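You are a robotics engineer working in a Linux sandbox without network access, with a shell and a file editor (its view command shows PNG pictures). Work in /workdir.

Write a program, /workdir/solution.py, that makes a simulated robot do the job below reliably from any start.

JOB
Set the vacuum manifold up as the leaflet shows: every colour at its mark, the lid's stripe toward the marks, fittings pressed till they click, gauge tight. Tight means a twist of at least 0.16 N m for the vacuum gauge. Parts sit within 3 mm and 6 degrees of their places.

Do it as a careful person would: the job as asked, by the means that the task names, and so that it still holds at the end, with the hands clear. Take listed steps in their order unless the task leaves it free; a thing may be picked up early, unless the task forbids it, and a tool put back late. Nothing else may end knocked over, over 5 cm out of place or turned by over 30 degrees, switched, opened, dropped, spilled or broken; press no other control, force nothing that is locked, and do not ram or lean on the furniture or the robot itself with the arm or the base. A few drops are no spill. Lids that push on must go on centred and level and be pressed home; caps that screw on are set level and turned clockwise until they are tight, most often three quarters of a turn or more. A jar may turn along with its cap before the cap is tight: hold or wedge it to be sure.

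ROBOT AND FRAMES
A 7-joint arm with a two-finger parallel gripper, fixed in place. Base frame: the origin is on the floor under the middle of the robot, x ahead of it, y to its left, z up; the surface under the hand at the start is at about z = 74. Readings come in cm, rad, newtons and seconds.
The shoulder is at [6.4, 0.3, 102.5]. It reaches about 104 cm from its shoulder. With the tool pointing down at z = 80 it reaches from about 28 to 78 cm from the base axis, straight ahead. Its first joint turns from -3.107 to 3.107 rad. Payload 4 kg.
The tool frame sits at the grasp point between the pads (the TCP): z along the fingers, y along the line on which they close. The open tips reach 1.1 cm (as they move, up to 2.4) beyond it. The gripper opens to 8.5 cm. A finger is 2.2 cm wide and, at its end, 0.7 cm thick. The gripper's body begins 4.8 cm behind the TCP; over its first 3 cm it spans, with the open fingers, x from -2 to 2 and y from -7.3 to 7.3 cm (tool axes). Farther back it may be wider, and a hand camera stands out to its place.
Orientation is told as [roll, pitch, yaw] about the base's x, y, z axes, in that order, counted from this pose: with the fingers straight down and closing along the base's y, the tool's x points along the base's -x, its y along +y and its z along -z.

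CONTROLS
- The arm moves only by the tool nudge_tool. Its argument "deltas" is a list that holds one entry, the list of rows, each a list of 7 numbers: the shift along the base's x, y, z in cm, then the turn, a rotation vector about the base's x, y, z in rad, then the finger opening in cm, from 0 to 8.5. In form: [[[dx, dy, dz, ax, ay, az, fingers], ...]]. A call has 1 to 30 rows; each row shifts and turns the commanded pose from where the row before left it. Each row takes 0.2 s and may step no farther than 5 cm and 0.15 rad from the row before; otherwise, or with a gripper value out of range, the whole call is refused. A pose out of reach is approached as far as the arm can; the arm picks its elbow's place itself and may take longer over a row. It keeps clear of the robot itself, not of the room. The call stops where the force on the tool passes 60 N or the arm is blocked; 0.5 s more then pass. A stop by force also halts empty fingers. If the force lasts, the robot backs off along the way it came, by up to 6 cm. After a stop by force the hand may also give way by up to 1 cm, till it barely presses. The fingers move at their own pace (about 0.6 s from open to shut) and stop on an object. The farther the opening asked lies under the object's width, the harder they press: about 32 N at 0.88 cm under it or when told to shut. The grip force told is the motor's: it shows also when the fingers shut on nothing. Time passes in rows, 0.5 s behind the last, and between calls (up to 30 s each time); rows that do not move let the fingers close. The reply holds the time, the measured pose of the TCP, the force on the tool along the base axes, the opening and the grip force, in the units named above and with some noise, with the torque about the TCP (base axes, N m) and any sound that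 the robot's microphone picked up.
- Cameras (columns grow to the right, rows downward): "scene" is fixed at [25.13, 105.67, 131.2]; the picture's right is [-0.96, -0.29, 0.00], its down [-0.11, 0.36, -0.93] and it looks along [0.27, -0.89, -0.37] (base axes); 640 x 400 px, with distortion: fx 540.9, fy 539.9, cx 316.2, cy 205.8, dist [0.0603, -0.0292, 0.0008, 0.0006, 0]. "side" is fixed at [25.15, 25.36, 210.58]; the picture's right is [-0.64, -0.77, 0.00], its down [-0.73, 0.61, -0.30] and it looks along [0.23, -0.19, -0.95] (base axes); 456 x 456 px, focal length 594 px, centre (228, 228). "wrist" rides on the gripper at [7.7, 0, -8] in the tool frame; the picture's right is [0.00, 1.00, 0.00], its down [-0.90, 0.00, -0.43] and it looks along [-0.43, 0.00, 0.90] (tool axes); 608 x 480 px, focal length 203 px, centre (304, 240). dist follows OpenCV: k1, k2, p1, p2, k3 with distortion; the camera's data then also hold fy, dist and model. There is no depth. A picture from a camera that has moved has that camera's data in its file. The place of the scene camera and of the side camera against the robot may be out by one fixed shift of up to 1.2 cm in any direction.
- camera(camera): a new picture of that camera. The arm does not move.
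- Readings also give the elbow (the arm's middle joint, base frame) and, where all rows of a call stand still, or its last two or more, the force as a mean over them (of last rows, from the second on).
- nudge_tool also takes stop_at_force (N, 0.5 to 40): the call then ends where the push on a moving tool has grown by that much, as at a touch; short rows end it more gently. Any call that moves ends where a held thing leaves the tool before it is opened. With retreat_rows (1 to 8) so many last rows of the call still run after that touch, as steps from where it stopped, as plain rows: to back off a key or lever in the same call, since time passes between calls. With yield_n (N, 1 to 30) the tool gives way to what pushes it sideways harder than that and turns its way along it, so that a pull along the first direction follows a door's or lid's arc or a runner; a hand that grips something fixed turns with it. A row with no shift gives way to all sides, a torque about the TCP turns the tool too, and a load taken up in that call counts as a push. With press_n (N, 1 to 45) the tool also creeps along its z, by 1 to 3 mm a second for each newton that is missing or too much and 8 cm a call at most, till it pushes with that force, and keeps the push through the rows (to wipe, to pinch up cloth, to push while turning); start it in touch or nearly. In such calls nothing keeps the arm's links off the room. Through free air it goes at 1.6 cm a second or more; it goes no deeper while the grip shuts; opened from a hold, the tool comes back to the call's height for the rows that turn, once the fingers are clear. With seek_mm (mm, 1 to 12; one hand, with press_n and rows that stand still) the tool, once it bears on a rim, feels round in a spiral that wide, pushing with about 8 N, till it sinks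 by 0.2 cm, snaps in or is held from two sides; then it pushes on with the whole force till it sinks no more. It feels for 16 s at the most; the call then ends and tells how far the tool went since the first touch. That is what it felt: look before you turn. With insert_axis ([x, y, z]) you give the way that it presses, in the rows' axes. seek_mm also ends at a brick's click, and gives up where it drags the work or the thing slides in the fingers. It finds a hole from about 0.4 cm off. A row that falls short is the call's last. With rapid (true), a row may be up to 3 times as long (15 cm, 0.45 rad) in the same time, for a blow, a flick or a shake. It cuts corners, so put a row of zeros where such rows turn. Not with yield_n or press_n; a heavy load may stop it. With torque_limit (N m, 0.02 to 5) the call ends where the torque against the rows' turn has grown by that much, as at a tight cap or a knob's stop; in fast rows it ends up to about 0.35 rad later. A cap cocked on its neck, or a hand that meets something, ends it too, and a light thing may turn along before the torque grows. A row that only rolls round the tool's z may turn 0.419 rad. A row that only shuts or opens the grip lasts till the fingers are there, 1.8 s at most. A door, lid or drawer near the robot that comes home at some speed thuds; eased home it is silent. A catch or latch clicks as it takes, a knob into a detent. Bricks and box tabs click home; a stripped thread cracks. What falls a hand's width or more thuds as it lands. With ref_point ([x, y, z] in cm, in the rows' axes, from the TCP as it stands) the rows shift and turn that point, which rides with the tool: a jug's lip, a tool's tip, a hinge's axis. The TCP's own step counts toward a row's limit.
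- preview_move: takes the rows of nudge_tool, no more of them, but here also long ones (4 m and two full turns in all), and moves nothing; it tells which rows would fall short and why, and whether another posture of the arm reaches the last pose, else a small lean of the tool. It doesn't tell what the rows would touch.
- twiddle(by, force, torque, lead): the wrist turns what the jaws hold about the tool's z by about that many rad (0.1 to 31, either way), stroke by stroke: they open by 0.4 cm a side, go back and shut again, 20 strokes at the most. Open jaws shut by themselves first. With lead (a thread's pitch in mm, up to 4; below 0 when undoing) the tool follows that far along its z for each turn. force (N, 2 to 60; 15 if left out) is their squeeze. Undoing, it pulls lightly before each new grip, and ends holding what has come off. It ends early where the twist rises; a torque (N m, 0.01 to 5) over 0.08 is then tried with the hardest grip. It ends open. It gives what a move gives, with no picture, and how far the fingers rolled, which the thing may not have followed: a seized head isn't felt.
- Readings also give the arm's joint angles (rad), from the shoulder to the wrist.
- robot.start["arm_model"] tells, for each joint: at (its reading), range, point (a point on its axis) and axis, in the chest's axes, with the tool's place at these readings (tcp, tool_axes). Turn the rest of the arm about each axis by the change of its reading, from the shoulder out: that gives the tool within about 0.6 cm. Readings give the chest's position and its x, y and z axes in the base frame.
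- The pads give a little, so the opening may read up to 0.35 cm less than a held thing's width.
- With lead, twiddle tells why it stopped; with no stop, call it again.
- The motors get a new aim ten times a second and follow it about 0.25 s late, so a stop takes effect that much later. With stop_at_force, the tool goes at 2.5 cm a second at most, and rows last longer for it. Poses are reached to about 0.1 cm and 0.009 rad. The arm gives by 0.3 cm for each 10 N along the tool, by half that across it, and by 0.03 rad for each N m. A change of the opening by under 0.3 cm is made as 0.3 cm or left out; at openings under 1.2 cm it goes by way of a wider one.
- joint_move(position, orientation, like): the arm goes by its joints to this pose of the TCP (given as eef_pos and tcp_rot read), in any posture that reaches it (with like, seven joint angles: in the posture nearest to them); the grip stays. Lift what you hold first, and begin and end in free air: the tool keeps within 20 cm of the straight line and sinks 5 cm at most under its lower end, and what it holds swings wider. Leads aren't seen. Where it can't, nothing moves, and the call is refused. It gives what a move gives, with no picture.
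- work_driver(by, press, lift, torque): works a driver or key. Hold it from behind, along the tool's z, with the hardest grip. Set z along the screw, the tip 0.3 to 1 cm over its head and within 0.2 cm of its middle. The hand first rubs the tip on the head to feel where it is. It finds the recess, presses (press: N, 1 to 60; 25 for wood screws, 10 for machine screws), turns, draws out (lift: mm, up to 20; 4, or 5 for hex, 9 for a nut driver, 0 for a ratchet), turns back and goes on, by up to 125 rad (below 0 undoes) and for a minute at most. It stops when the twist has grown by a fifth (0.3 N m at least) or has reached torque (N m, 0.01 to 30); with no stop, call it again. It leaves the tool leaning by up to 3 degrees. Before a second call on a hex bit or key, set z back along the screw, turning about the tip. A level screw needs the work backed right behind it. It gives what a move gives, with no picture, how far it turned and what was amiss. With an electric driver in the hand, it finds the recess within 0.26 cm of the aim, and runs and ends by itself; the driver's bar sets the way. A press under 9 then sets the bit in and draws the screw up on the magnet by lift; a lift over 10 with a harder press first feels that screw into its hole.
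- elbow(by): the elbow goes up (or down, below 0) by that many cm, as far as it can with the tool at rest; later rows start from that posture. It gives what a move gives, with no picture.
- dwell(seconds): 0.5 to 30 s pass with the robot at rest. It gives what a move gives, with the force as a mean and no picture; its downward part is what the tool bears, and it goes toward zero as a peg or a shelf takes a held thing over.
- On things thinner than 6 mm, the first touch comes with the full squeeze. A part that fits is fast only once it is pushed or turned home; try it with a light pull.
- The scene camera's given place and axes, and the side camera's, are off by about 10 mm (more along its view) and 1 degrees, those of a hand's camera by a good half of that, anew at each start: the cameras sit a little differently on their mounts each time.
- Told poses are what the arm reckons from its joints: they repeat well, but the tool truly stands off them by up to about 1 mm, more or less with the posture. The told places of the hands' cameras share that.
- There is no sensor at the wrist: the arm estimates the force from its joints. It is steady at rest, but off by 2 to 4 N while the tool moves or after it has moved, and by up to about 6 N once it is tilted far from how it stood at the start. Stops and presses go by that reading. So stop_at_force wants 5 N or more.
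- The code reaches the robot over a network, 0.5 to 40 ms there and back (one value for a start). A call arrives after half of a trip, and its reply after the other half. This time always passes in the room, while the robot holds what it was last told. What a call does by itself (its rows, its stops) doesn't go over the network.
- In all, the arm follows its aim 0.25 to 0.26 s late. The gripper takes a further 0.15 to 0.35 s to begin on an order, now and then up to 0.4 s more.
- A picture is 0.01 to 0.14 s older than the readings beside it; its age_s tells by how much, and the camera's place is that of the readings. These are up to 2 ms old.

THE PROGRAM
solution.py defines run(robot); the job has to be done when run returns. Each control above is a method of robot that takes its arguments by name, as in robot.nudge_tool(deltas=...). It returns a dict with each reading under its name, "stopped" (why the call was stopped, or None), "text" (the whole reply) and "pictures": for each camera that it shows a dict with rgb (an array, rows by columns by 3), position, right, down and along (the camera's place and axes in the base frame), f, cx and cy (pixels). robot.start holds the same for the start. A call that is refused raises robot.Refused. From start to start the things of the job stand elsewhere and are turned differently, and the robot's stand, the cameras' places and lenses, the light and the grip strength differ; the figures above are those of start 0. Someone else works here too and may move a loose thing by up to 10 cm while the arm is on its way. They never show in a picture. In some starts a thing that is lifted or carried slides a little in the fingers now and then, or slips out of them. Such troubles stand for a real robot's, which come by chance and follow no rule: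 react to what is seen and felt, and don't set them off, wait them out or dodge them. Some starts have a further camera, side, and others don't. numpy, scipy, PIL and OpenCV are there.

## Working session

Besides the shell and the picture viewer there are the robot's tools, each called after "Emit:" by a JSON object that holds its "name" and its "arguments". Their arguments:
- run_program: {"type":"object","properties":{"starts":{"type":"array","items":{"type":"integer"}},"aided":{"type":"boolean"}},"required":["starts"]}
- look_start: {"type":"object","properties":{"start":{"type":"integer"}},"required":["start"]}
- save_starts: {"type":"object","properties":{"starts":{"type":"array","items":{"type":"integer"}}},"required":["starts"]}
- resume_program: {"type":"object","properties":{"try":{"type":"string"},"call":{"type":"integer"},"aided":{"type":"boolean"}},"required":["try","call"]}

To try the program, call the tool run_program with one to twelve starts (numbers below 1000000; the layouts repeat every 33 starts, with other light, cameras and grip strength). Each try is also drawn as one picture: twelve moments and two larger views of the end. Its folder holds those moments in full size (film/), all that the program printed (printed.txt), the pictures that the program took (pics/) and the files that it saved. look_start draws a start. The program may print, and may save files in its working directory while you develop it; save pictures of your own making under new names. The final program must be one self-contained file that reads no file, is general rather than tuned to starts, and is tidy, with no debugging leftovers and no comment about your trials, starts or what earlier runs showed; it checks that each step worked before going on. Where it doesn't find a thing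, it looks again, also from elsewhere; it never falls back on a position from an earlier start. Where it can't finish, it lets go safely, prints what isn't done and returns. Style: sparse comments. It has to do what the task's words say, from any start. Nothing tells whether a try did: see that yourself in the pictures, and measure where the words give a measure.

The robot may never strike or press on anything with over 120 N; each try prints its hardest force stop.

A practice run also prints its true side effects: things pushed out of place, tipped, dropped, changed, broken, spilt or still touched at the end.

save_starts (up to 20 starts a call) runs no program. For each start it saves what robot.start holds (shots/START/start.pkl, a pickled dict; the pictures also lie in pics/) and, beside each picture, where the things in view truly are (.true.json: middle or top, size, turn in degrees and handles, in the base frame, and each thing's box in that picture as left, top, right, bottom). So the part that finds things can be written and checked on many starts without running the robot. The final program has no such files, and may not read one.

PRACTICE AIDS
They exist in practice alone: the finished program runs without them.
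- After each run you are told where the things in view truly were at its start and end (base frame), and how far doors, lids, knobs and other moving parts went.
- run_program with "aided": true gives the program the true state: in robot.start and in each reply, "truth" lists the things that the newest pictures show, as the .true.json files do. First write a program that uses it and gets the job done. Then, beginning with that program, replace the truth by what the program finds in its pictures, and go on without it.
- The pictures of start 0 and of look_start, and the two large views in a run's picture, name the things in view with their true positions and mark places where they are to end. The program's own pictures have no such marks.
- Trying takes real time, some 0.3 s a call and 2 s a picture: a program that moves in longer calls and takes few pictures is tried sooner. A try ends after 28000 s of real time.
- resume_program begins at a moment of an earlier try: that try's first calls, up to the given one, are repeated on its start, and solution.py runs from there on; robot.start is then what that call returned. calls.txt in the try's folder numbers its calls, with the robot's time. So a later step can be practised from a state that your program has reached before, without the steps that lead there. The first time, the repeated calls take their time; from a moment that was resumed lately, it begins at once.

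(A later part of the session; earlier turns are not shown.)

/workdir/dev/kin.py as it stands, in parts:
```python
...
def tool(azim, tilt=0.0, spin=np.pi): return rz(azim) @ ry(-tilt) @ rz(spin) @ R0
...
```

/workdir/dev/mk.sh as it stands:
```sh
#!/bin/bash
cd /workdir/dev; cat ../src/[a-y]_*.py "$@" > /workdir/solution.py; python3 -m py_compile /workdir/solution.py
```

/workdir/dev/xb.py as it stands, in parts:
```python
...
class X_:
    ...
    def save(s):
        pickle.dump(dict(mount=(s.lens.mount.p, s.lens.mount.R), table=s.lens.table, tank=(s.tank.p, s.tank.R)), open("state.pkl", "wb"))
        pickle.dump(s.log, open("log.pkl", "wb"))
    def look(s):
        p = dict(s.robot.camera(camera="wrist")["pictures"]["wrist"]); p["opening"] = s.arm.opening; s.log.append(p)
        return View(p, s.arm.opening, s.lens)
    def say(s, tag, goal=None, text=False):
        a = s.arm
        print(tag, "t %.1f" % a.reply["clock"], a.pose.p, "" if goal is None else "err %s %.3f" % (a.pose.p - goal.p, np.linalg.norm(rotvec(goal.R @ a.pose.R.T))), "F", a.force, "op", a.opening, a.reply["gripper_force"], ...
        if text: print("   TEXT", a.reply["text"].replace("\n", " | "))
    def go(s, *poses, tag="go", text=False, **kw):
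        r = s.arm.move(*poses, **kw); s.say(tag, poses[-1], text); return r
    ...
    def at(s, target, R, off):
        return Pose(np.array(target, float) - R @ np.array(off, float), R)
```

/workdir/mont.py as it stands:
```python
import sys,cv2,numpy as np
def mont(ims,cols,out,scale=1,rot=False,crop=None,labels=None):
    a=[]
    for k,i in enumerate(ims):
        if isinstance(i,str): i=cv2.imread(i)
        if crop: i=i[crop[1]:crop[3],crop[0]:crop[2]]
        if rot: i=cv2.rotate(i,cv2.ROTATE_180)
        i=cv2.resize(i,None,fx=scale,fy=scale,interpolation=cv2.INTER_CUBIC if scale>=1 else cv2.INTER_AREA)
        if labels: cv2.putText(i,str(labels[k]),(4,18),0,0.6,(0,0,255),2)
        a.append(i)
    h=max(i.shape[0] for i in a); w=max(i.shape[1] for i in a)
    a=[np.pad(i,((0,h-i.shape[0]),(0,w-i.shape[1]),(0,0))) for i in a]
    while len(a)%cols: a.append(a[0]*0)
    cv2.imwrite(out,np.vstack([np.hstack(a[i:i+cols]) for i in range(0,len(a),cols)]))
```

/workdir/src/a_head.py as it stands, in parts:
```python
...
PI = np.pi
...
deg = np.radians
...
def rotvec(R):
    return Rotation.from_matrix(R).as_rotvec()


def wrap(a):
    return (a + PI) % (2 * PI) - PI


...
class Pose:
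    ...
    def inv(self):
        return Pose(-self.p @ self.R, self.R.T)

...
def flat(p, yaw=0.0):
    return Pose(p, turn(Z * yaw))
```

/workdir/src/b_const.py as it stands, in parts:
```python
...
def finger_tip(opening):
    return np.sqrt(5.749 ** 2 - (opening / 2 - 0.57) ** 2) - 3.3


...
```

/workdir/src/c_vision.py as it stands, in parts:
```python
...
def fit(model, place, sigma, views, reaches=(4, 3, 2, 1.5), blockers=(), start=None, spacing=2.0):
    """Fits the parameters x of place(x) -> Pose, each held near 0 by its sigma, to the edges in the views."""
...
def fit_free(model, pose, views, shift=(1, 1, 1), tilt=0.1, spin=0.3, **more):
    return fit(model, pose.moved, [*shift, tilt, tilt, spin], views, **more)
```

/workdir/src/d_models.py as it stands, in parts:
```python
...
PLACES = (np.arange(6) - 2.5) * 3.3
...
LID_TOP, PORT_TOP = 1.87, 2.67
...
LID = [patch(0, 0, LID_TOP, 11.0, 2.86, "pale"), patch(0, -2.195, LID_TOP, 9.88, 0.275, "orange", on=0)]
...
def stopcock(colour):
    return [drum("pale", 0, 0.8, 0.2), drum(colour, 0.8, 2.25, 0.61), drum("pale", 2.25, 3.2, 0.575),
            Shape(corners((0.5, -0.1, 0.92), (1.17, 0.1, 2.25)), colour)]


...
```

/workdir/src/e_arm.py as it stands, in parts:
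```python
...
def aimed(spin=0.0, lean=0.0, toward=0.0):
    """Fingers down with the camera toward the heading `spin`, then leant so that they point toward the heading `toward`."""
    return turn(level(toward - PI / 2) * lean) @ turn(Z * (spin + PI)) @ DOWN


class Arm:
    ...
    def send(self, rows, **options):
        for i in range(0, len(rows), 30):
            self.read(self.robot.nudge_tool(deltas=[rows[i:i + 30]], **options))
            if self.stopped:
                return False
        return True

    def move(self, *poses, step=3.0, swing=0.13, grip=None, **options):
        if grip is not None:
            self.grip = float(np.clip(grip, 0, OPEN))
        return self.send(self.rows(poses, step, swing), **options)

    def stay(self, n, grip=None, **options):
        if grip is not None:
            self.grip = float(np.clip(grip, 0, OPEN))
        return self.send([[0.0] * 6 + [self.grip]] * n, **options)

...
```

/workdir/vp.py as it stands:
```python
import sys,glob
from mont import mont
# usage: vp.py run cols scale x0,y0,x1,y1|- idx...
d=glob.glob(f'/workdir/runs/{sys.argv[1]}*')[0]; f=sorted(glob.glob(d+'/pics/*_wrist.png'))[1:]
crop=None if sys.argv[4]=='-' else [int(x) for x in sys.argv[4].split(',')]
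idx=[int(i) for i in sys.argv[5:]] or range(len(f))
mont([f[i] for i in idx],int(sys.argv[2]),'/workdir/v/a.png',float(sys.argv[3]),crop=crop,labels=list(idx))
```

```bash
cd /workdir/dev; cat > x2.py <<'EOF'
def run(robot):
    s = X_(robot, "/workdir/runs/007_start1/state.pkl"); a = s.arm
    W = []
    s.go(Pose((56, 0, 95), aimed(0)), grip=8.5)
    for spin in (-30, 60):
        P = s.at((55.4, 12.1, 78), aimed(deg(spin)), (3, 0, 7)); s.go(P); W.append(s.look())
    f = max((fit_free(stopcock("red"), flat((55.4, 12.1, 75.5), y), W, tilt=0.03, spin=0.4, reaches=(5, 3, 2, 2)) for y in np.arange(6) * PI / 3), key=lambda f: f.score)
    print("stop", f.pose.p, np.degrees(f.pose.yaw), f.pose.R[:, 2], f.score)
    yaw = wrap(2 * f.pose.yaw) / 2
    G = Pose(f.pose((0, 0, 1.2)) + finger_tip(1.2) * Z, aimed(yaw))
    s.go(G + 5 * Z, grip=2.6); s.go(G, step=1.0); a.stay(1, grip=0); s.say("shut"); G = a.pose
    s.go(G + 1.2 * Z, step=0.5); s.look()
    def probe(H, d, force=6, drop=1.3):
        P = H + np.r_[d, 0]
        a.move(P, step=0.5); a.move(P, step=0.5); e0 = a.pose.p - H.p
        a.move(Pose(P.p - drop * Z, H.R), step=0.1, stop_at_force=force); a.stay(2)
        print("probe", d, "start", e0, "end", a.pose.p - H.p, "F", a.force, (a.stopped or "")[:20], [l for l in a.reply["text"].split("\n") if "sound" in l or "hear" in l])
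        a.move(Pose(np.r_[a.pose.p[:2], H.p[2]], H.R), step=0.5)
    for d in ((0, 0), (0.05, 0), (0.1, 0), (0.15, 0), (0, 0.1), (0, -0.1), (0, 0.2)):
        probe(G + 1.1 * Z, d)
    v = s.look()
    inhand = fit_free(stopcock("red"), a.pose * G.inv() * f.pose, [v], shift=(0.1, 0.1, 0.1), tilt=0.05, spin=0.3)
    hold = v.tool.inv() * inhand.pose; print("in hand", hold.p, hold.R[:, 2], "expected", (G.inv() * f.pose).p)
    hold = G.inv() * f.pose
    s.go(a.pose + 14 * Z)
    W = []
    L0 = flat((64.0, -41.2, 75.1), deg(-88))
    s.go(Pose((58, -10, 93), aimed(0)))
    for spin in (-60, 0):
        P = s.at(L0((PLACES[1], 0, PORT_TOP)), aimed(deg(spin)), (3, 0, 8)); s.go(P); W.append(s.look())
    L = fit(LID, L0.moved, [1, 1, .3, 1e-4, 1e-4, .05], W); print("lid", L.pose.p, np.degrees(L.pose.yaw), L.score)
    port = L.pose((PLACES[1], 0, PORT_TOP)); R = aimed(0)
    H = Pose(port + 0.3 * Z - R @ hold.p, R)
    s.go(H + 2 * Z, H, step=1); s.look(); s.save()
    for d in ((0, 0), (0.1, 0), (-0.1, 0), (0, 0.1), (0, -0.1), (0.2, 0), (0, 0.2)):
        probe(H, d, 5)
    s.go(H + (0.25, 0, -0.15)); s.look()
    a.stay(2, press_n=8, seek_mm=4); s.say("seek", H, text=True); s.look()
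    for n in (12, 18, 25, 32):
        a.stay(6, press_n=n); s.say("press", H, text=True)
    s.look()
    s.save(); print("real", time.time() - s.t0)
EOF
./mk.sh xb.py x2.py
```

```text
(no output)
```

Emit:
{"name": "resume_program", "arguments": {"try": "007_start1", "call": 46}}

```text
start 1: the program ran to its end; ended at 316 s after 98 calls; force stops 0; side effects: tank lid is still touched; cock red is still touched; picture: runs/008_start1/film.png
truly, at the start (base frame, cm): manifold tank middle [68.4, -10.3, 79.1], turned -93.0 degrees; collection rack middle [81.5, -45.6, 78.8], turned -32.0 degrees; manifold lid middle [64.0, -41.2, 76.4], turned -88.0 degrees; red collection tube middle [71.7, 24.7, 79.2], turned -90.0 degrees; yellow collection tube middle [71.7, 12.1, 79.2], turned -90.0 degrees; green collection tube middle [71.7, 20.5, 79.2], turned -90.0 degrees; blue collection tube middle [71.7, 28.9, 79.2], turned -90.0 degrees; purple collection tube middle [71.7, 16.3, 79.2], turned -90.0 degrees; red stopcock middle [55.4, 12.1, 77.1], turned -90.0 degrees; red filter column middle [47.8, 20.9, 74.8], turned -157.0 degrees; yellow stopcock middle [58.7, 23.9, 75.6], turned -70.0 degrees; yellow filter column middle [60.4, 14.2, 75.9], turned -20.0 degrees; green stopcock middle [69.2, 24.2, 75.6], turned -2.0 degrees; green filter column middle [48.8, 13.3, 75.2], turned -179.0 degrees; blanking plug middle [47.7, -30.3, 74.6], turned 74.0 degrees; blue stopcock middle [53.5, 24.5, 75.6], turned 13.0 degrees
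truly, at the end (base frame, cm): manifold tank middle [68.3, -10.3, 79.1], turned -93.0 degrees; collection rack middle [81.5, -45.6, 78.8], turned -32.0 degrees; manifold lid middle [64.1, -41.2, 76.4], turned -88.0 degrees; red collection tube middle [71.7, 24.7, 79.2], turned -90.0 degrees; yellow collection tube middle [71.7, 12.1, 79.2], turned -90.0 degrees; green collection tube middle [71.7, 20.5, 79.2], turned -90.0 degrees; blue collection tube middle [71.7, 28.9, 79.2], turned -90.0 degrees; purple collection tube middle [71.7, 16.3, 79.2], turned -90.0 degrees; red stopcock middle [65.0, -36.0, 78.5], turned -81.0 degrees; red filter column middle [47.8, 20.9, 74.8], turned -157.0 degrees; yellow stopcock middle [58.7, 23.9, 75.6], turned -70.0 degrees; yellow filter column middle [60.4, 14.2, 75.9], turned -20.0 degrees; green stopcock middle [69.2, 24.2, 75.6], turned -2.0 degrees; green filter column middle [48.8, 13.3, 75.2], turned -179.0 degrees; blanking plug middle [47.7, -30.3, 74.6], turned 74.0 degrees; blue stopcock middle [53.5, 24.5, 75.6], turned 13.0 degrees
 1.19 44.0  [-0.55  1.15  0.    0.68  0.    1.31  0.55]
   TEXT clock: 311.3 | eef_pos: [64.79, -35.9, 80.63] | tcp_rot: [0.009, -0.002, 3.14] | force: [-1.7, 0.4, 11.3] | mean force: [-2.34, 0.53, 10.01] | torque: [0.08, -0.08, -0.03] | opening: 1.19 | gripper_force: 44.0 | joint angles: [-0.546, 1.15, 0.003, 0.681, 0.005, 1.307, 0.545] | elbow: [38.6, -20.41, 119.69] | joints allow a turn about the tool's z of: [3.84, -2.793] | chest position: [-0.03, 0.02, 102.48] | chest axes: [[1.0, 0.0, 0.0002], [0.0, 1.0, -0.0001], [-0.0002, 0.0001, 1.0]]
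press t 313.0 [ 64.82 -35.9   80.62] err [ 0.788  0.375 -1.28 ] 0.010 F [-4.4  2.1 19. ] op 1.19 44.4  [-0.55  1.15  0.    0.68  0.    1.31  0.54]
   TEXT clock: 313.0 | eef_pos: [64.82, -35.9, 80.62] | tcp_rot: [0.01, 0.0, 3.14] | force: [-4.4, 2.1, 19.0] | mean force: [-3.69, 1.64, 16.87] | torque: [0.1, 0.04, -0.05] | opening: 1.19 | gripper_force: 44.4 | joint angles: [-0.545, 1.152, 0.003, 0.681, 0.005, 1.306, 0.543] | elbow: [38.59, -20.39, 119.58] | joints allow a turn about the tool's z of: [3.84, -2.793] | chest position: [-0.05, 0.03, 102.48] | chest axes: [[1.0, 0.0, 0.0005], [0.0, 1.0, -0.0003], [-0.0005, 0.0003, 1.0]]
press t 314.7 [ 65.06 -35.94  80.33] err [ 1.028  0.335 -1.57 ] 0.016 F [-2.9  2.6 23. ] op 1.19 44.4  [-0.55  1.15  0.    0.68  0.    1.29  0.54]
   TEXT clock: 314.7 | eef_pos: [65.06, -35.94, 80.33] | tcp_rot: [0.014, 0.007, 3.14] | force: [-2.9, 2.6, 23.0] | mean force: [-3.85, 2.74, 21.81] | torque: [-0.01, -0.03, -0.03] | opening: 1.19 | gripper_force: 44.4 | joint angles: [-0.545, 1.154, 0.003, 0.684, 0.005, 1.292, 0.543] | elbow: [38.61, -20.4, 119.48] | joints allow a turn about the tool's z of: [3.84, -2.793] | chest position: [-0.06, 0.04, 102.48] | chest axes: [[1.0, 0.0, 0.0005], [0.0, 1.0, -0.0003], [-0.0005, 0.0003, 1.0]]
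press t 316.4 [ 65.23 -35.97  80.2 ] err [ 1.198  0.305 -1.7  ] 0.019 F [-3.6  4.  32.3] op 1.19 43.9  [-0.54  1.16  0.    0.68  0.    1.29  0.54]
   TEXT clock: 316.4 | eef_pos: [65.23, -35.97, 80.2] | tcp_rot: [0.016, 0.011, 3.14] | force: [-3.6, 4.0, 32.3] | mean force: [-2.91, 3.64, 29.79] | torque: [-0.04, 0.09, 0.0] | opening: 1.19 | gripper_force: 43.9 | joint angles: [-0.543, 1.155, 0.003, 0.682, 0.005, 1.286, 0.541] | elbow: [38.7, -20.39, 119.4] | joints allow a turn about the tool's z of: [3.84, -2.793] | chest position: [-0.08, 0.05, 102.49] | chest axes: [[1.0, 0.0, 0.0007], [0.0, 1.0, -0.0004], [-0.0007, 0.0004, 1.0]]
real 121.70651173591614
```

```bash
cd /workdir; cat runs/008*/printed.txt | sed -e 's/| chest position[^|]*| chest axes[^|]*//; s/| joint angles[^|]*| elbow[^|]*//; s/| joints allow[^|]*//' | cut -c1-600
```

```text
go t 196.4 [56.04  0.19 94.97] err [ 0.04  0.19 -0.03] 0.009 F [-0.9 -0.8  2.1] op 8.53 0.0  [-0.05  0.53 -0.09  1.46  0.06  1.15 -0.04]
go t 198.2 [52.89 13.48 85.02] err [ 0.088 -0.12   0.02 ] 0.006 F [-1.4 -1.3  1.4] op 8.53 0.1  [ 0.3   0.64  0.04  1.64 -0.03  0.87 -0.78]
go t 201.3 [53.92  9.45 85.07] err [ 0.02  -0.052  0.07 ] 0.008 F [-0.6  0.5  2.3] op 8.53 0.1  [-0.05  0.68 -0.38  1.62  0.3   0.91  0.6 ]
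stop [55.754 12.021 75.506] -179.996274818217 [ 0.003 -0.     1.   ] 0.5295060907758017
go t 203.7 [55.71 12.17 84.07] err [-0.047  0.149 -0.085] 0.005 F [-0.5  0.   1.1] op 2.56 0.1  [ 0.19  0.7  -0.08  1.56  0.08  0.89 -0.3 ]
go t 205.2 [55.76 11.93 79.18] err [ 0.003 -0.091  0.025] 0.004 F [ 0.1 -0.1  2.6] op 2.56 0.1  [ 0.18  0.77 -0.08  1.6   0.08  0.77 -0.29]
shut t 206.4 [55.77 11.97 79.21]  F [0.1 0.8 3.4] op 1.22 44.0  [ 0.18  0.77 -0.08  1.6   0.08  0.77 -0.29]
go t 207.5 [55.73 11.94 80.42] err [-0.04 -0.03  0.01] 0.002 F [-0.1 -0.8  1. ] op 1.22 43.2  [ 0.18  0.75 -0.08  1.59  0.07  0.8  -0.29]
probe (0, 0) start [-0.03  0.01  0.07] end [-0.01  0.01 -1.12] F [-0.8 -0.3  1.8]  []
probe (0.05, 0) start [0.02 0.02 0.01] end [ 0.04  0.03 -1.12] F [-0.9 -0.4  4.3]  []
probe (0.1, 0) start [ 0.12  0.03 -0.04] end [ 0.16  0.02 -0.3 ] F [-1.8 -0.3  2.6]  []
probe (0.15, 0) start [ 0.14 -0.05 -0.01] end [ 0.18 -0.02 -0.32] F [-1.2 -0.5  2.5]  []
probe (0, 0.1) start [-0.06  0.12 -0.03] end [ 0.03  0.12 -1.11] F [-1.9  0.6  6.1]  []
probe (0, -0.1) start [-0.08 -0.17  0.04] end [ 0.02  0.03 -1.11] F [-1.7  0.8  2.7]  []
probe (0, 0.2) start [-0.04  0.26 -0.03] end [-0.07  0.26 -0.31] F [-1.4  0.7  1.9]  []
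in hand [-0.072 -0.068  3.704] [ 0.002  0.005 -1.   ] expected [-0.016 -0.04   3.704]
go t 251.9 [55.73 12.19 94.31] err [ 0.02 -0.05  0.04] 0.002 F [ 0.2 -0.4  0.6] op 1.22 43.3  [ 0.18  0.57 -0.09  1.42  0.05  1.16 -0.27]
go t 254.0 [57.91 -9.92 93.  ] err [-0.09  0.08  0.  ] 0.006 F [-1.7 -0.4  1. ] op 1.19 43.9  [-0.22  0.61 -0.05  1.38  0.03  1.14  0.16]
go t 256.6 [ 62.28 -33.66  85.78] err [-0.047 -0.005  0.01 ] 0.004 F [-1.2  0.4  0.6] op 1.19 43.8  [-0.47  1.    0.2   0.86 -0.18  1.3  -0.42]
go t 258.9 [ 60.91 -36.28  85.83] err [ 0.083 -0.027  0.06 ] 0.005 F [-0.5 -0.6  0.5] op 1.19 44.0  [-0.59  1.   -0.    0.84  0.01  1.3   0.58]
lid [ 64.129 -41.184  75.226] -88.68878169720003 0.7256224738248632
go t 260.9 [ 64.02 -36.25  81.86] err [-0.012  0.025 -0.04 ] 0.005 F [-1.1  0.1  1.1] op 1.19 43.9  [-0.56  1.12  0.    0.7   0.    1.31  0.56]
probe (0, 0) start [-0.002  0.005  0.01 ] end [ 0.048 -0.025 -0.47 ] F [-1.3 -0.2  1. ]  []
probe (0.1, 0) start [ 0.068 -0.125  0.12 ] end [ 0.118  0.025 -0.46 ] F [-0.3 -0.6  1. ]  []
probe (-0.1, 0) start [-0.102 -0.045  0.05 ] end [-0.112 -0.005 -1.24 ] F [-0.7 -0.2  4.1]  []
probe (0, 0.1) start [-0.012  0.075 -0.   ] end [ 0.058  0.095 -0.47 ] F [-0.6  0.3  1.5]  []
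probe (0, -0.1) start [ 0.038 -0.105  0.03 ] end [ 0.018 -0.065 -0.47 ] F [-0.1 -1.   1.5]  []
probe (0.2, 0) start [ 0.298 -0.085  0.02 ] end [ 0.188  0.015 -0.46 ] F [ 0.8 -0.4  1.1]  []
probe (0, 0.2) start [ 0.098  0.165 -0.   ] end [-0.012  0.185 -0.46 ] F [ 0.3 -0.8  1.8]  []
go t 303.3 [ 64.25 -36.27  81.88] err [-0.032  0.005  0.13 ] 0.008 F [-1.  -0.7  0.8] op 1.19 43.6  [-0.56  1.13  0.    0.69  0.    1.32  0.55]
seek t 309.6 [ 64.64 -35.85  80.63] err [ 0.608  0.425 -1.27 ] 0.007 F [-0.7 -0.8  2.2] op 1.19 43.6 stopped in row 2: it sank and bears again, or is held from two sides; the commanded pose is now the measured one [-0.55  1.15  0.    0.68  0.    1.31  0.55]
   TEXT clock: 309.6 | eef_pos: [64.64, -35.85, 80.63] | tcp_rot: [0.005, -0.005, 3.14] | force: [-0.7, -0.8, 2.2] | mean force: [-1.56, -0.22, 7.65] | torque: [0.15, -0.16, -0.03] | opening: 1.19 | gripper_force: 43.6 | the tool went since the first touch: [0.34, 0.45, -0.82] | stopped in row 2: it sank and bears again, or is held from two sides; the commanded pose is now the measured one
press t 311.3 [ 64.79 -35.9   80.63] err [ 0.758  0.375 -1.27 ] 0.009 F [-1.7  0.4 11.3] op 1.19 44.0  [-0.55  1.15  0.    0.68  0.    1.31  0.55]
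   TEXT clock: 311.3 | eef_pos: [64.79, -35.9, 80.63] | tcp_rot: [0.009, -0.002, 3.14] | force: [-1.7, 0.4, 11.3] | mean force: [-2.34, 0.53, 10.01] | torque: [0.08, -0.08, -0.03] | opening: 1.19 | gripper_force: 44.0 
press t 313.0 [ 64.82 -35.9   80.62] err [ 0.788  0.375 -1.28 ] 0.010 F [-4.4  2.1 19. ] op 1.19 44.4  [-0.55  1.15  0.    0.68  0.    1.31  0.54]
   TEXT clock: 313.0 | eef_pos: [64.82, -35.9, 80.62] | tcp_rot: [0.01, 0.0, 3.14] | force: [-4.4, 2.1, 19.0] | mean force: [-3.69, 1.64, 16.87] | torque: [0.1, 0.04, -0.05] | opening: 1.19 | gripper_force: 44.4 
press t 314.7 [ 65.06 -35.94  80.33] err [ 1.028  0.335 -1.57 ] 0.016 F [-2.9  2.6 23. ] op 1.19 44.4  [-0.55  1.15  0.    0.68  0.    1.29  0.54]
   TEXT clock: 314.7 | eef_pos: [65.06, -35.94, 80.33] | tcp_rot: [0.014, 0.007, 3.14] | force: [-2.9, 2.6, 23.0] | mean force: [-3.85, 2.74, 21.81] | torque: [-0.01, -0.03, -0.03] | opening: 1.19 | gripper_force: 44.4 
press t 316.4 [ 65.23 -35.97  80.2 ] err [ 1.198  0.305 -1.7  ] 0.019 F [-3.6  4.  32.3] op 1.19 43.9  [-0.54  1.16  0.    0.68  0.    1.29  0.54]
   TEXT clock: 316.4 | eef_pos: [65.23, -35.97, 80.2] | tcp_rot: [0.016, 0.011, 3.14] | force: [-3.6, 4.0, 32.3] | mean force: [-2.91, 3.64, 29.79] | torque: [-0.04, 0.09, 0.0] | opening: 1.19 | gripper_force: 43.9 
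real 121.70651173591614
```

```bash
cd /workdir/dev; cat > x3.py <<'EOF'
def run(robot):
    s = X_(robot, "/workdir/runs/007_start1/state.pkl"); a = s.arm
    s.go(Pose((56, 0, 95), aimed(0)), grip=8.5)
    s.go(Pose((62, 3, 92), aimed(0)))
    cmd = a.pose.p.copy(); R0 = a.pose.R
    def step(d, n, wait=0):
        nonlocal cmd
        d = np.array(d, float); cmd = cmd + d
        a.send([[*map(float, d / n), 0, 0, 0, 8.5]] * n + [[0.0] * 6 + [8.5]] * wait); print("step", d, n, wait, "err", a.pose.p - cmd, rotvec(a.pose.R @ R0.T), "F", a.force)
    for d, n, w in [((0, 0, 0), 5, 0), ((0, 0, -2), 2, 0), ((0, 0, 0), 5, 0), ((0, 0, 2), 2, 0), ((0, 0, -2), 8, 0), ((0, 0, 2), 2, 3), ((0, 0, -2), 8, 3), ((0.05, 0, 0), 1, 0), ((0.05, 0, 0), 1, 0), ((0, 0.05, 0), 1, 0), ((0, 0.05, 0), 1, 0), ((0, 0, -0.2), 2, 0), ((-0.1, -0.1, 0), 1, 0), ((0, 0, -0.2), 2, 0),
                    ((0, 5, 0), 2, 0), ((0, 0, 0), 10, 0), ((0, -5, 0), 2, 0), ((0, 0, -1), 5, 0), ((5, 0, 0), 2, 0), ((0, 0, -1), 5, 0), ((-5, 0, 0), 2, 0), ((0, 0, -1), 5, 0)]:
        step(d, n, w)
    f = flat((55.754, 12.021, 75.506), PI)
    G = Pose(f((0, 0, 1.2)) + finger_tip(1.2) * Z, aimed(0))
    s.go(G + 8 * Z, grip=2.6); s.go(G + 1 * Z, step=2.0); s.go(G, step=0.3); a.stay(1, grip=0); s.say("shut"); G = a.pose
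    hold = G.inv() * f
    s.go(G + 2 * Z, G + 14 * Z, Pose((58, -10, 93), aimed(0)))
    port = np.array([63.93, -36.27, 77.73]); R = aimed(0)
    H = Pose(port + 0.3 * Z - R @ hold.p, R)
    s.go(H + 8 * Z, H + 1 * Z); s.go(H + (0.17, 0, 0), step=0.3); s.look()
    a.stay(2, press_n=6, seek_mm=2); s.say("seek", H, text=True); s.look()
    s.go(a.pose + 1.0 * Z, step=0.3); s.go(a.pose + (-0.85) * Z, step=0.2, stop_at_force=5); s.say("in", H)
    a.stay(1, grip=2.4); G = a.pose; s.go(G + 3 * Z); s.look()
    s.go(Pose(G.p + 3 * Z, aimed(deg(-80)))); s.look(); s.go(G + 3 * Z); s.go(G, step=0.5); a.stay(1, grip=0)
    s.go(Pose(a.pose.p, aimed(deg(-40))), text=True, swing=0.1); s.look()
    for k in range(10):
        a.send([[0, 0, -0.1, 0, 0, 0, 0.0], [0] * 7, [0] * 7]); s.say("push", H, text=(k == 0 or "lick" in a.reply["text"]))
        if a.force[2] > 35: break
    s.look()
    a.send([[0, 0, 0.1, 0, 0, 0, 0.0]] * 6); s.say("ease", H)
    s.go(Pose(a.pose.p, aimed(deg(0))), swing=0.05, torque_limit=0.1, text=True); s.look()
    s.go(a.pose + 0.6 * Z, step=0.1, stop_at_force=6, text=True); s.look()
    a.stay(1, grip=2.4); s.go(a.pose + 4 * Z); s.look()
    s.save(); print("real", time.time() - s.t0)
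EOF
./mk.sh xb.py x3.py; cat > /workdir/pr.sh <<'EOF'
#!/bin/bash
cat /workdir/runs/$1*/printed.txt | sed -e 's/| chest position[^|]*| chest axes[^|]*//; s/| joint angles[^|]*| elbow[^|]*//; s/| joints allow[^|]*//; s/clock: [^|]*| eef_pos[^|]*| tcp_rot[^|]*| force[^|]*//' | cut -c1-${2:-400}
EOF
chmod +x /workdir/pr.sh
```

```text
(no output)
```

Emit:
{"name": "resume_program", "arguments": {"try": "007_start1", "call": 46}}

```text
start 1: the program ran to its end; ended at 276 s after 65 calls; force stops 0; side effects: none; picture: runs/009_start1/film.png
truly, at the start (base frame, cm): manifold tank middle [68.4, -10.3, 79.1], turned -93.0 degrees; collection rack middle [81.5, -45.6, 78.8], turned -32.0 degrees; manifold lid middle [64.0, -41.2, 76.4], turned -88.0 degrees; red collection tube middle [71.7, 24.7, 79.2], turned -90.0 degrees; yellow collection tube middle [71.7, 12.1, 79.2], turned -90.0 degrees; green collection tube middle [71.7, 20.5, 79.2], turned -90.0 degrees; blue collection tube middle [71.7, 28.9, 79.2], turned -90.0 degrees; purple collection tube middle [71.7, 16.3, 79.2], turned -90.0 degrees; red stopcock middle [55.4, 12.1, 77.1], turned -90.0 degrees; red filter column middle [47.8, 20.9, 74.8], turned -157.0 degrees; yellow stopcock middle [58.7, 23.9, 75.6], turned -70.0 degrees; yellow filter column middle [60.4, 14.2, 75.9], turned -20.0 degrees; green stopcock middle [69.2, 24.2, 75.6], turned -2.0 degrees; green filter column middle [48.8, 13.3, 75.2], turned -179.0 degrees; blanking plug middle [47.7, -30.3, 74.6], turned 74.0 degrees; blue stopcock middle [53.5, 24.5, 75.6], turned 13.0 degrees
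truly, at the end (base frame, cm): manifold tank middle [68.3, -10.3, 79.1], turned -93.0 degrees; collection rack middle [81.5, -45.6, 78.8], turned -32.0 degrees; manifold lid middle [64.0, -41.3, 76.4], turned -88.0 degrees; red collection tube middle [71.7, 24.7, 79.2], turned -90.0 degrees; yellow collection tube middle [71.7, 12.1, 79.2], turned -90.0 degrees; green collection tube middle [71.7, 20.5, 79.2], turned -90.0 degrees; blue collection tube middle [71.7, 28.9, 79.2], turned -90.0 degrees; purple collection tube middle [71.7, 16.3, 79.2], turned -90.0 degrees; red stopcock middle [63.6, -36.2, 78.6], turned -124.0 degrees; red filter column middle [47.8, 20.9, 74.8], turned -157.0 degrees; yellow stopcock middle [58.7, 23.9, 75.6], turned -70.0 degrees; yellow filter column middle [60.4, 14.2, 75.9], turned -20.0 degrees; green stopcock middle [69.2, 24.2, 75.6], turned -2.0 degrees; green filter column middle [48.8, 13.3, 75.2], turned -179.0 degrees; blanking plug middle [47.7, -30.3, 74.6], turned 74.0 degrees; blue stopcock middle [53.5, 24.5, 75.6], turned 13.0 degrees
 0.702 F [-2.   0.5 10.1] op 1.22 44.0  [-0.54  1.13  0.09  0.72 -0.09  1.3  -0.1 ]
push t 264.4 [ 63.78 -36.28  80.91] err [-0.141 -0.016 -0.854] 0.702 F [-2.4  0.7 11.4] op 1.22 43.7  [-0.54  1.13  0.09  0.72 -0.09  1.3  -0.1 ]
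push t 265.5 [ 63.79 -36.28  80.91] err [-0.131 -0.016 -0.854] 0.702 F [-2.9  0.9 12.7] op 1.22 43.9  [-0.54  1.13  0.09  0.72 -0.09  1.3  -0.1 ]
push t 266.6 [ 63.8  -36.29  80.91] err [-0.121 -0.026 -0.854] 0.702 F [-3.4  1.3 14. ] op 1.22 43.8  [-0.54  1.13  0.09  0.71 -0.09  1.3  -0.1 ]
push t 267.8 [ 63.8  -36.29  80.91] err [-0.121 -0.026 -0.854] 0.702 F [-2.6  1.7 14.8] op 1.22 43.7  [-0.54  1.13  0.09  0.72 -0.09  1.3  -0.1 ]
push t 268.9 [ 63.79 -36.33  80.88] err [-0.131 -0.066 -0.884] 0.702 F [-3.   2.  16.2] op 1.22 43.9  [-0.54  1.13  0.09  0.72 -0.09  1.3  -0.1 ]
ease t 270.6 [ 63.8  -36.34  80.88] err [-0.121 -0.076 -0.884] 0.702 F [-0.5  0.3  8.5] op 1.22 43.7  [-0.54  1.13  0.09  0.72 -0.09  1.3  -0.1 ]
go t 272.0 [ 63.77 -36.34  80.89] err [-0.03  0.    0.01] 0.595 F [-1.6  0.6  3.8] op 1.22 44.0 stopped in row 3: the torque grew by the amount asked; the commanded pose is now the measured one [-0.54  1.13  0.08  0.73 -0.07  1.29 -0.  ]
   TEXT clock: 272.0 | eef_pos: [63.77, -36.34, 80.89] | tcp_rot: [-0.003, 0.002, 2.547] | force: [-1.6, 0.6, 3.8] | torque: [-0.16, -0.33, 0.05] | opening: 1.22 | gripper_force: 44.0 | joint angles: [-0.541, 1.126, 0.075, 0.726, -0.073, 1.29, -0.002] | elbow: [38.3, -20.12, 120.59] | joints allow a turn about the tool's z of: [3.316, -3.316] | chest position: [-0.01, 0.01, 102.48] | chest axes: [[1.0, 0.0, 0.0], [0.0, 1.0, 0.0], [0.0, 0.0, 1.0]] | stopped in row 3: the torque grew by the amount asked; the commanded pose is now the measured one
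go t 273.8 [ 63.79 -36.36  81.53] err [ 0.02 -0.02  0.04] 0.000 F [-2.1  0.6  0.7] op 1.22 43.5  [-0.54  1.12  0.08  0.72 -0.07  1.3   0.  ]
   TEXT clock: 273.8 | eef_pos: [63.79, -36.36, 81.53] | tcp_rot: [-0.003, 0.002, 2.547] | force: [-2.1, 0.6, 0.7] | torque: [-0.12, -0.36, -0.07] | opening: 1.22 | gripper_force: 43.5 | joint angles: [-0.543, 1.121, 0.075, 0.717, -0.073, 1.304, 0.0] | elbow: [38.19, -19.97, 120.8] | joints allow a turn about the tool's z of: [3.316, -3.316] | chest position: [-0.01, 0.01, 102.48] | chest axes: [[1.0, 0.0, 0.0], [0.0, 1.0, 0.0], [0.0, 0.0, 1.0]]
go t 275.8 [ 63.84 -36.3   85.53] err [0.05 0.06 0.01] 0.000 F [-0.4  0.6  2.1] op 2.41 0.1  [-0.54  1.09  0.08  0.66 -0.07  1.4  -0.  ]
real 61.92609429359436
```

```bash
cd /workdir; ./pr.sh 009; python3 vp.py 009 3 2 190,150,420,340
```

```text
go t 196.5 [55.94  0.19 95.03] err [-0.06  0.19  0.03] 0.003 F [-0.9 -0.6  2.5] op 8.53 0.1  [-0.06  0.53 -0.09  1.46  0.05  1.15 -0.04]
go t 197.7 [62.03  2.92 91.95] err [ 0.03 -0.08 -0.05] 0.002 F [-1.5  0.2  1.7] op 8.53 0.0  [ 0.01  0.7  -0.08  1.26  0.06  1.18 -0.09]
step [0. 0. 0.] 5 0 err [-0.13  0.08 -0.01] [-0.     0.002  0.   ] F [-1.5 -0.1  2.2]
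step [ 0.  0. -2.] 2 0 err [-0.07  0.04 -0.02] [-0.     0.002  0.   ] F [-1.8  0.3  1.4]
step [0. 0. 0.] 5 0 err [-0.08  0.05  0.02] [-0.     0.002  0.   ] F [-1.7  0.3  1.4]
step [0. 0. 2.] 2 0 err [-0.09  0.07  0.01] [0. 0. 0.] F [-1.1  0.1  1.1]
step [ 0.  0. -2.] 8 0 err [-0.08  0.09  0.  ] [-0.     0.002  0.   ] F [-0.2 -0.1  1.6]
step [0. 0. 2.] 2 3 err [-0.03  0.09  0.04] [0. 0. 0.] F [-1.4 -0.5  0.9]
step [ 0.  0. -2.] 8 3 err [-0.04  0.08 -0.01] [-0.     0.002  0.   ] F [ 1.  -0.7  1.2]
step [0.05 0.   0.  ] 1 0 err [-0.09  0.08 -0.01] [-0.     0.002  0.   ] F [ 1.  -0.7  1.2]
step [0.05 0.   0.  ] 1 0 err [-0.03  0.02 -0.01] [-0.     0.002  0.   ] F [ 0.3 -0.4  0.9]
step [0.   0.05 0.  ] 1 0 err [-0.07  0.06 -0.01] [-0.     0.002  0.   ] F [ 0.6 -0.7  0.8]
step [0.   0.05 0.  ] 1 0 err [-0.07  0.    0.01] [-0.     0.002  0.   ] F [ 0.5 -0.7  0.9]
step [ 0.   0.  -0.2] 2 0 err [-0.05  0.02 -0.01] [-0.     0.002  0.   ] F [0.7 0.  1. ]
step [-0.1 -0.1  0. ] 1 0 err [-0.05  0.08 -0.06] [-0.     0.002  0.   ] F [0.5 0.  0.5]
step [ 0.   0.  -0.2] 2 0 err [-0.04  0.05 -0.02] [-0.     0.002  0.   ] F [0.3 0.1 0.9]
step [0. 5. 0.] 2 0 err [-0.11 -0.04  0.  ] [-0.003  0.002 -0.   ] F [-1.1  0.5  1.7]
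step [0. 0. 0.] 10 0 err [-0.11  0.    0.  ] [-0.     0.002 -0.001] F [-1.2  0.5  1.8]
step [ 0. -5.  0.] 2 0 err [-0.1   0.12 -0.02] [0.004 0.002 0.001] F [-1.2 -0.4  1.6]
step [ 0.  0. -1.] 5 0 err [-0.07  0.03  0.  ] [ 0.001  0.002 -0.001] F [-0.9 -0.8  1.7]
step [5. 0. 0.] 2 0 err [-0.1   0.06 -0.04] [ 0.001  0.004 -0.001] F [-1.7 -0.5  1.6]
step [ 0.  0. -1.] 5 0 err [-0.08  0.01 -0.03] [ 0.001  0.002 -0.001] F [-1.1 -1.2  2.3]
step [-5.  0.  0.] 2 0 err [-0.11  0.03  0.03] [ 0.    -0.002 -0.001] F [-1.4 -0.6  2.1]
step [ 0.  0. -1.] 5 0 err [-0.08  0.04  0.03] [-0.     0.002 -0.001] F [ 0.5 -0.2  1.7]
go t 226.3 [55.79 11.99 87.08] err [ 0.036 -0.031 -0.075] 0.008 F [-0.3 -0.3  1.6] op 2.56 0.0  [ 0.2   0.65 -0.07  1.53  0.06  0.96 -0.28]
go t 227.6 [55.72 12.11 80.15] err [-0.034  0.089 -0.005] 0.009 F [ 0.8 -0.1  0.9] op 2.56 0.0  [ 0.19  0.76 -0.07  1.59  0.06  0.8  -0.27]
go t 228.9 [55.78 11.99 79.15] err [ 0.026 -0.031 -0.005] 0.006 F [-0.2 -0.2  1.1] op 2.56 0.0  [ 0.19  0.78 -0.06  1.6   0.06  0.78 -0.28]
shut t 230.0 [55.73 12.02 79.24]  F [-0.2 -0.6  0.7] op 1.22 43.5  [ 0.2   0.77 -0.06  1.6   0.06  0.77 -0.29]
go t 233.3 [ 57.98 -10.02  92.98] err [-0.02 -0.02 -0.02] 0.007 F [-0.2 -0.2  1.8] op 1.22 43.7  [-0.22  0.61 -0.04  1.38  0.02  1.14  0.17]
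go t 236.5 [ 63.96 -36.24  82.83] err [0.039 0.024 0.066] 0.008 F [-0.8 -0.9  1.5] op 1.22 43.9  [-0.57  1.11 -0.03  0.7   0.04  1.33  0.55]
go t 237.8 [ 64.   -36.28  81.65] err [-0.091 -0.016 -0.114] 0.007 F [-1.6 -1.   1.4] op 1.22 44.2  [-0.57  1.13 -0.03  0.68  0.03  1.33  0.55]
seek t 242.3 [ 63.78 -36.27  80.73] err [-0.141 -0.006 -1.034] 0.010 F [-0.9  0.9  2.8] op 1.22 43.6 stopped in row 2: it sank and bears again, or is held from two sides; the commanded pose is now the measured one [-0.57  1.14 -0.03  0.7   0.03  1.31  0.55]
   TEXT | mean force: [-1.7, 0.13, 6.55] | torque: [-0.17, -0.13, 0.13] | opening: 1.22 | gripper_force: 43.6 | the tool went since the first touch: [-0.29, 0.0, -0.8] | stopped in row 2: it sank and bears again, or is held from two sides; the commanded pose is now the measured one
go t 243.7 [ 63.77 -36.25  81.73] err [-0.01  0.02  0.  ] 0.000 F [-1.7 -1.2  1. ] op 1.22 43.8  [-0.57  1.13 -0.03  0.69  0.03  1.33  0.55]
go t 245.2 [ 63.81 -36.29  80.8 ] err [ 0.04 -0.04 -0.08] 0.000 F [-0.6 -1.   0.5] op 1.22 43.3  [-0.57  1.14 -0.03  0.7   0.03  1.31  0.55]
in t 245.2 [ 63.81 -36.29  80.8 ] err [-0.111 -0.026 -0.964] 0.010 F [-0.6 -1.   0.5] op 1.22 43.3  [-0.57  1.14 -0.03  0.7   0.03  1.31  0.55]
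go t 247.2 [ 63.8 -36.3  83.9] err [ 0.    0.   -0.02] 0.002 F [-1.2  0.3  2. ] op 2.41 0.0  [-0.57  1.11 -0.03  0.66  0.03  1.38  0.55]
go t 250.0 [ 63.84 -36.28  83.88] err [ 0.04  0.02 -0.04] 0.006 F [-1.8  0.7  1.5] op 2.41 0.1  [-0.51  1.1   0.2   0.68 -0.19  1.37 -0.76]
go t 252.7 [ 63.84 -36.3   83.87] err [ 0.04  0.   -0.05] 0.008 F [-0.5  1.4  1.3] op 2.41 0.0  [-0.57  1.11 -0.03  0.67  0.03  1.37  0.55]
go t 254.4 [ 63.75 -36.29  80.93] err [-0.05  0.01  0.01] 0.003 F [-0.5 -0.1  1.7] op 2.41 0.1  [-0.57  1.14 -0.03  0.7   0.03  1.32  0.55]
go t 257.7 [ 63.75 -36.24  80.92] err [0.   0.05 0.  ] 0.008 F [ 0.1 -0.2  2.6] op 1.22 43.9  [-0.54  1.13  0.09  0.72 -0.09  1.3  -0.1 ]
   TEXT | torque: [-0.15, -0.07, 0.12] | opening: 1.22 | gripper_force: 43.9 
push t 258.8 [ 63.76 -36.27  80.92] err [-0.161 -0.006 -0.844] 0.702 F [ 0.  -0.8  4.2] op 1.22 43.7  [-0.54  1.13  0.09  0.72 -0.09  1.3  -0.1 ]
   TEXT | mean force: [-0.17, -0.69, 3.96] | torque: [-0.11, -0.12, 0.14] | opening: 1.22 | gripper_force: 43.7 
push t 259.9 [ 63.76 -36.27  80.92] err [-0.161 -0.006 -0.844] 0.702 F [-0.6 -0.4  6.2] op 1.22 43.8  [-0.54  1.13  0.09  0.72 -0.09  1.3  -0.1 ]
push t 261.1 [ 63.76 -36.27  80.92] err [-0.161 -0.006 -0.844] 0.702 F [-1.1 -0.1  7.5] op 1.22 44.2  [-0.54  1.13  0.09  0.72 -0.09  1.3  -0.1 ]
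push t 262.2 [ 63.76 -36.27  80.92] err [-0.161 -0.006 -0.844] 0.702 F [-1.5  0.1  8.8] op 1.22 43.8  [-0.54  1.13  0.09  0.72 -0.09  1.3  -0.1 ]
push t 263.3 [ 63.77 -36.28  80.92] err [-0.151 -0.016 -0.844] 0.702 F [-2.   0.5 10.1] op 1.22 44.0  [-0.54  1.13  0.09  0.72 -0.09  1.3  -0.1 ]
push t 264.4 [ 63.78 -36.28  80.91] err [-0.141 -0.016 -0.854] 0.702 F [-2.4  0.7 11.4] op 1.22 43.7  [-0.54  1.13  0.09  0.72 -0.09  1.3  -0.1 ]
push t 265.5 [ 63.79 -36.28  80.91] err [-0.131 -0.016 -0.854] 0.702 F [-2.9  0.9 12.7] op 1.22 43.9  [-0.54  1.13  0.09  0.72 -0.09  1.3  -0.1 ]
push t 266.6 [ 63.8  -36.29  80.91] err [-0.121 -0.026 -0.854] 0.702 F [-3.4  1.3 14. ] op 1.22 43.8  [-0.54  1.13  0.09  0.71 -0.09  1.3  -0.1 ]
push t 267.8 [ 63.8  -36.29  80.91] err [-0.121 -0.026 -0.854] 0.702 F [-2.6  1.7 14.8] op 1.22 43.7  [-0.54  1.13  0.09  0.72 -0.09  1.3  -0.1 ]
push t 268.9 [ 63.79 -36.33  80.88] err [-0.131 -0.066 -0.884] 0.702 F [-3.   2.  16.2] op 1.22 43.9  [-0.54  1.13  0.09  0.72 -0.09  1.3  -0.1 ]
ease t 270.6 [ 63.8  -36.34  80.88] err [-0.121 -0.076 -0.884] 0.702 F [-0.5  0.3  8.5] op 1.22 43.7  [-0.54  1.13  0.09  0.72 -0.09  1.3  -0.1 ]
go t 272.0 [ 63.77 -36.34  80.89] err [-0.03  0.    0.01] 0.595 F [-1.6  0.6  3.8] op 1.22 44.0 stopped in row 3: the torque grew by the amount asked; the commanded pose is now the measured one [-0.54  1.13  0.08  0.73 -0.07  1.29 -0.  ]
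   TEXT | torque: [-0.16, -0.33, 0.05] | opening: 1.22 | gripper_force: 44.0 | stopped in row 3: the torque grew by the amount asked; the commanded pose is now the measured one
go t 273.8 [ 63.79 -36.36  81.53] err [ 0.02 -0.02  0.04] 0.000 F [-2.1  0.6  0.7] op 1.22 43.5  [-0.54  1.12  0.08  0.72 -0.07  1.3   0.  ]
   TEXT | torque: [-0.12, -0.36, -0.07] | opening: 1.22 | gripper_force: 43.5 
go t 275.8 [ 63.84 -36.3   85.53] err [0.05 0.06 0.01] 0.000 F [-0.4  0.6  2.1] op 2.41 0.1  [-0.54  1.09  0.08  0.66 -0.07  1.4  -0.  ]
real 61.92609429359436
```

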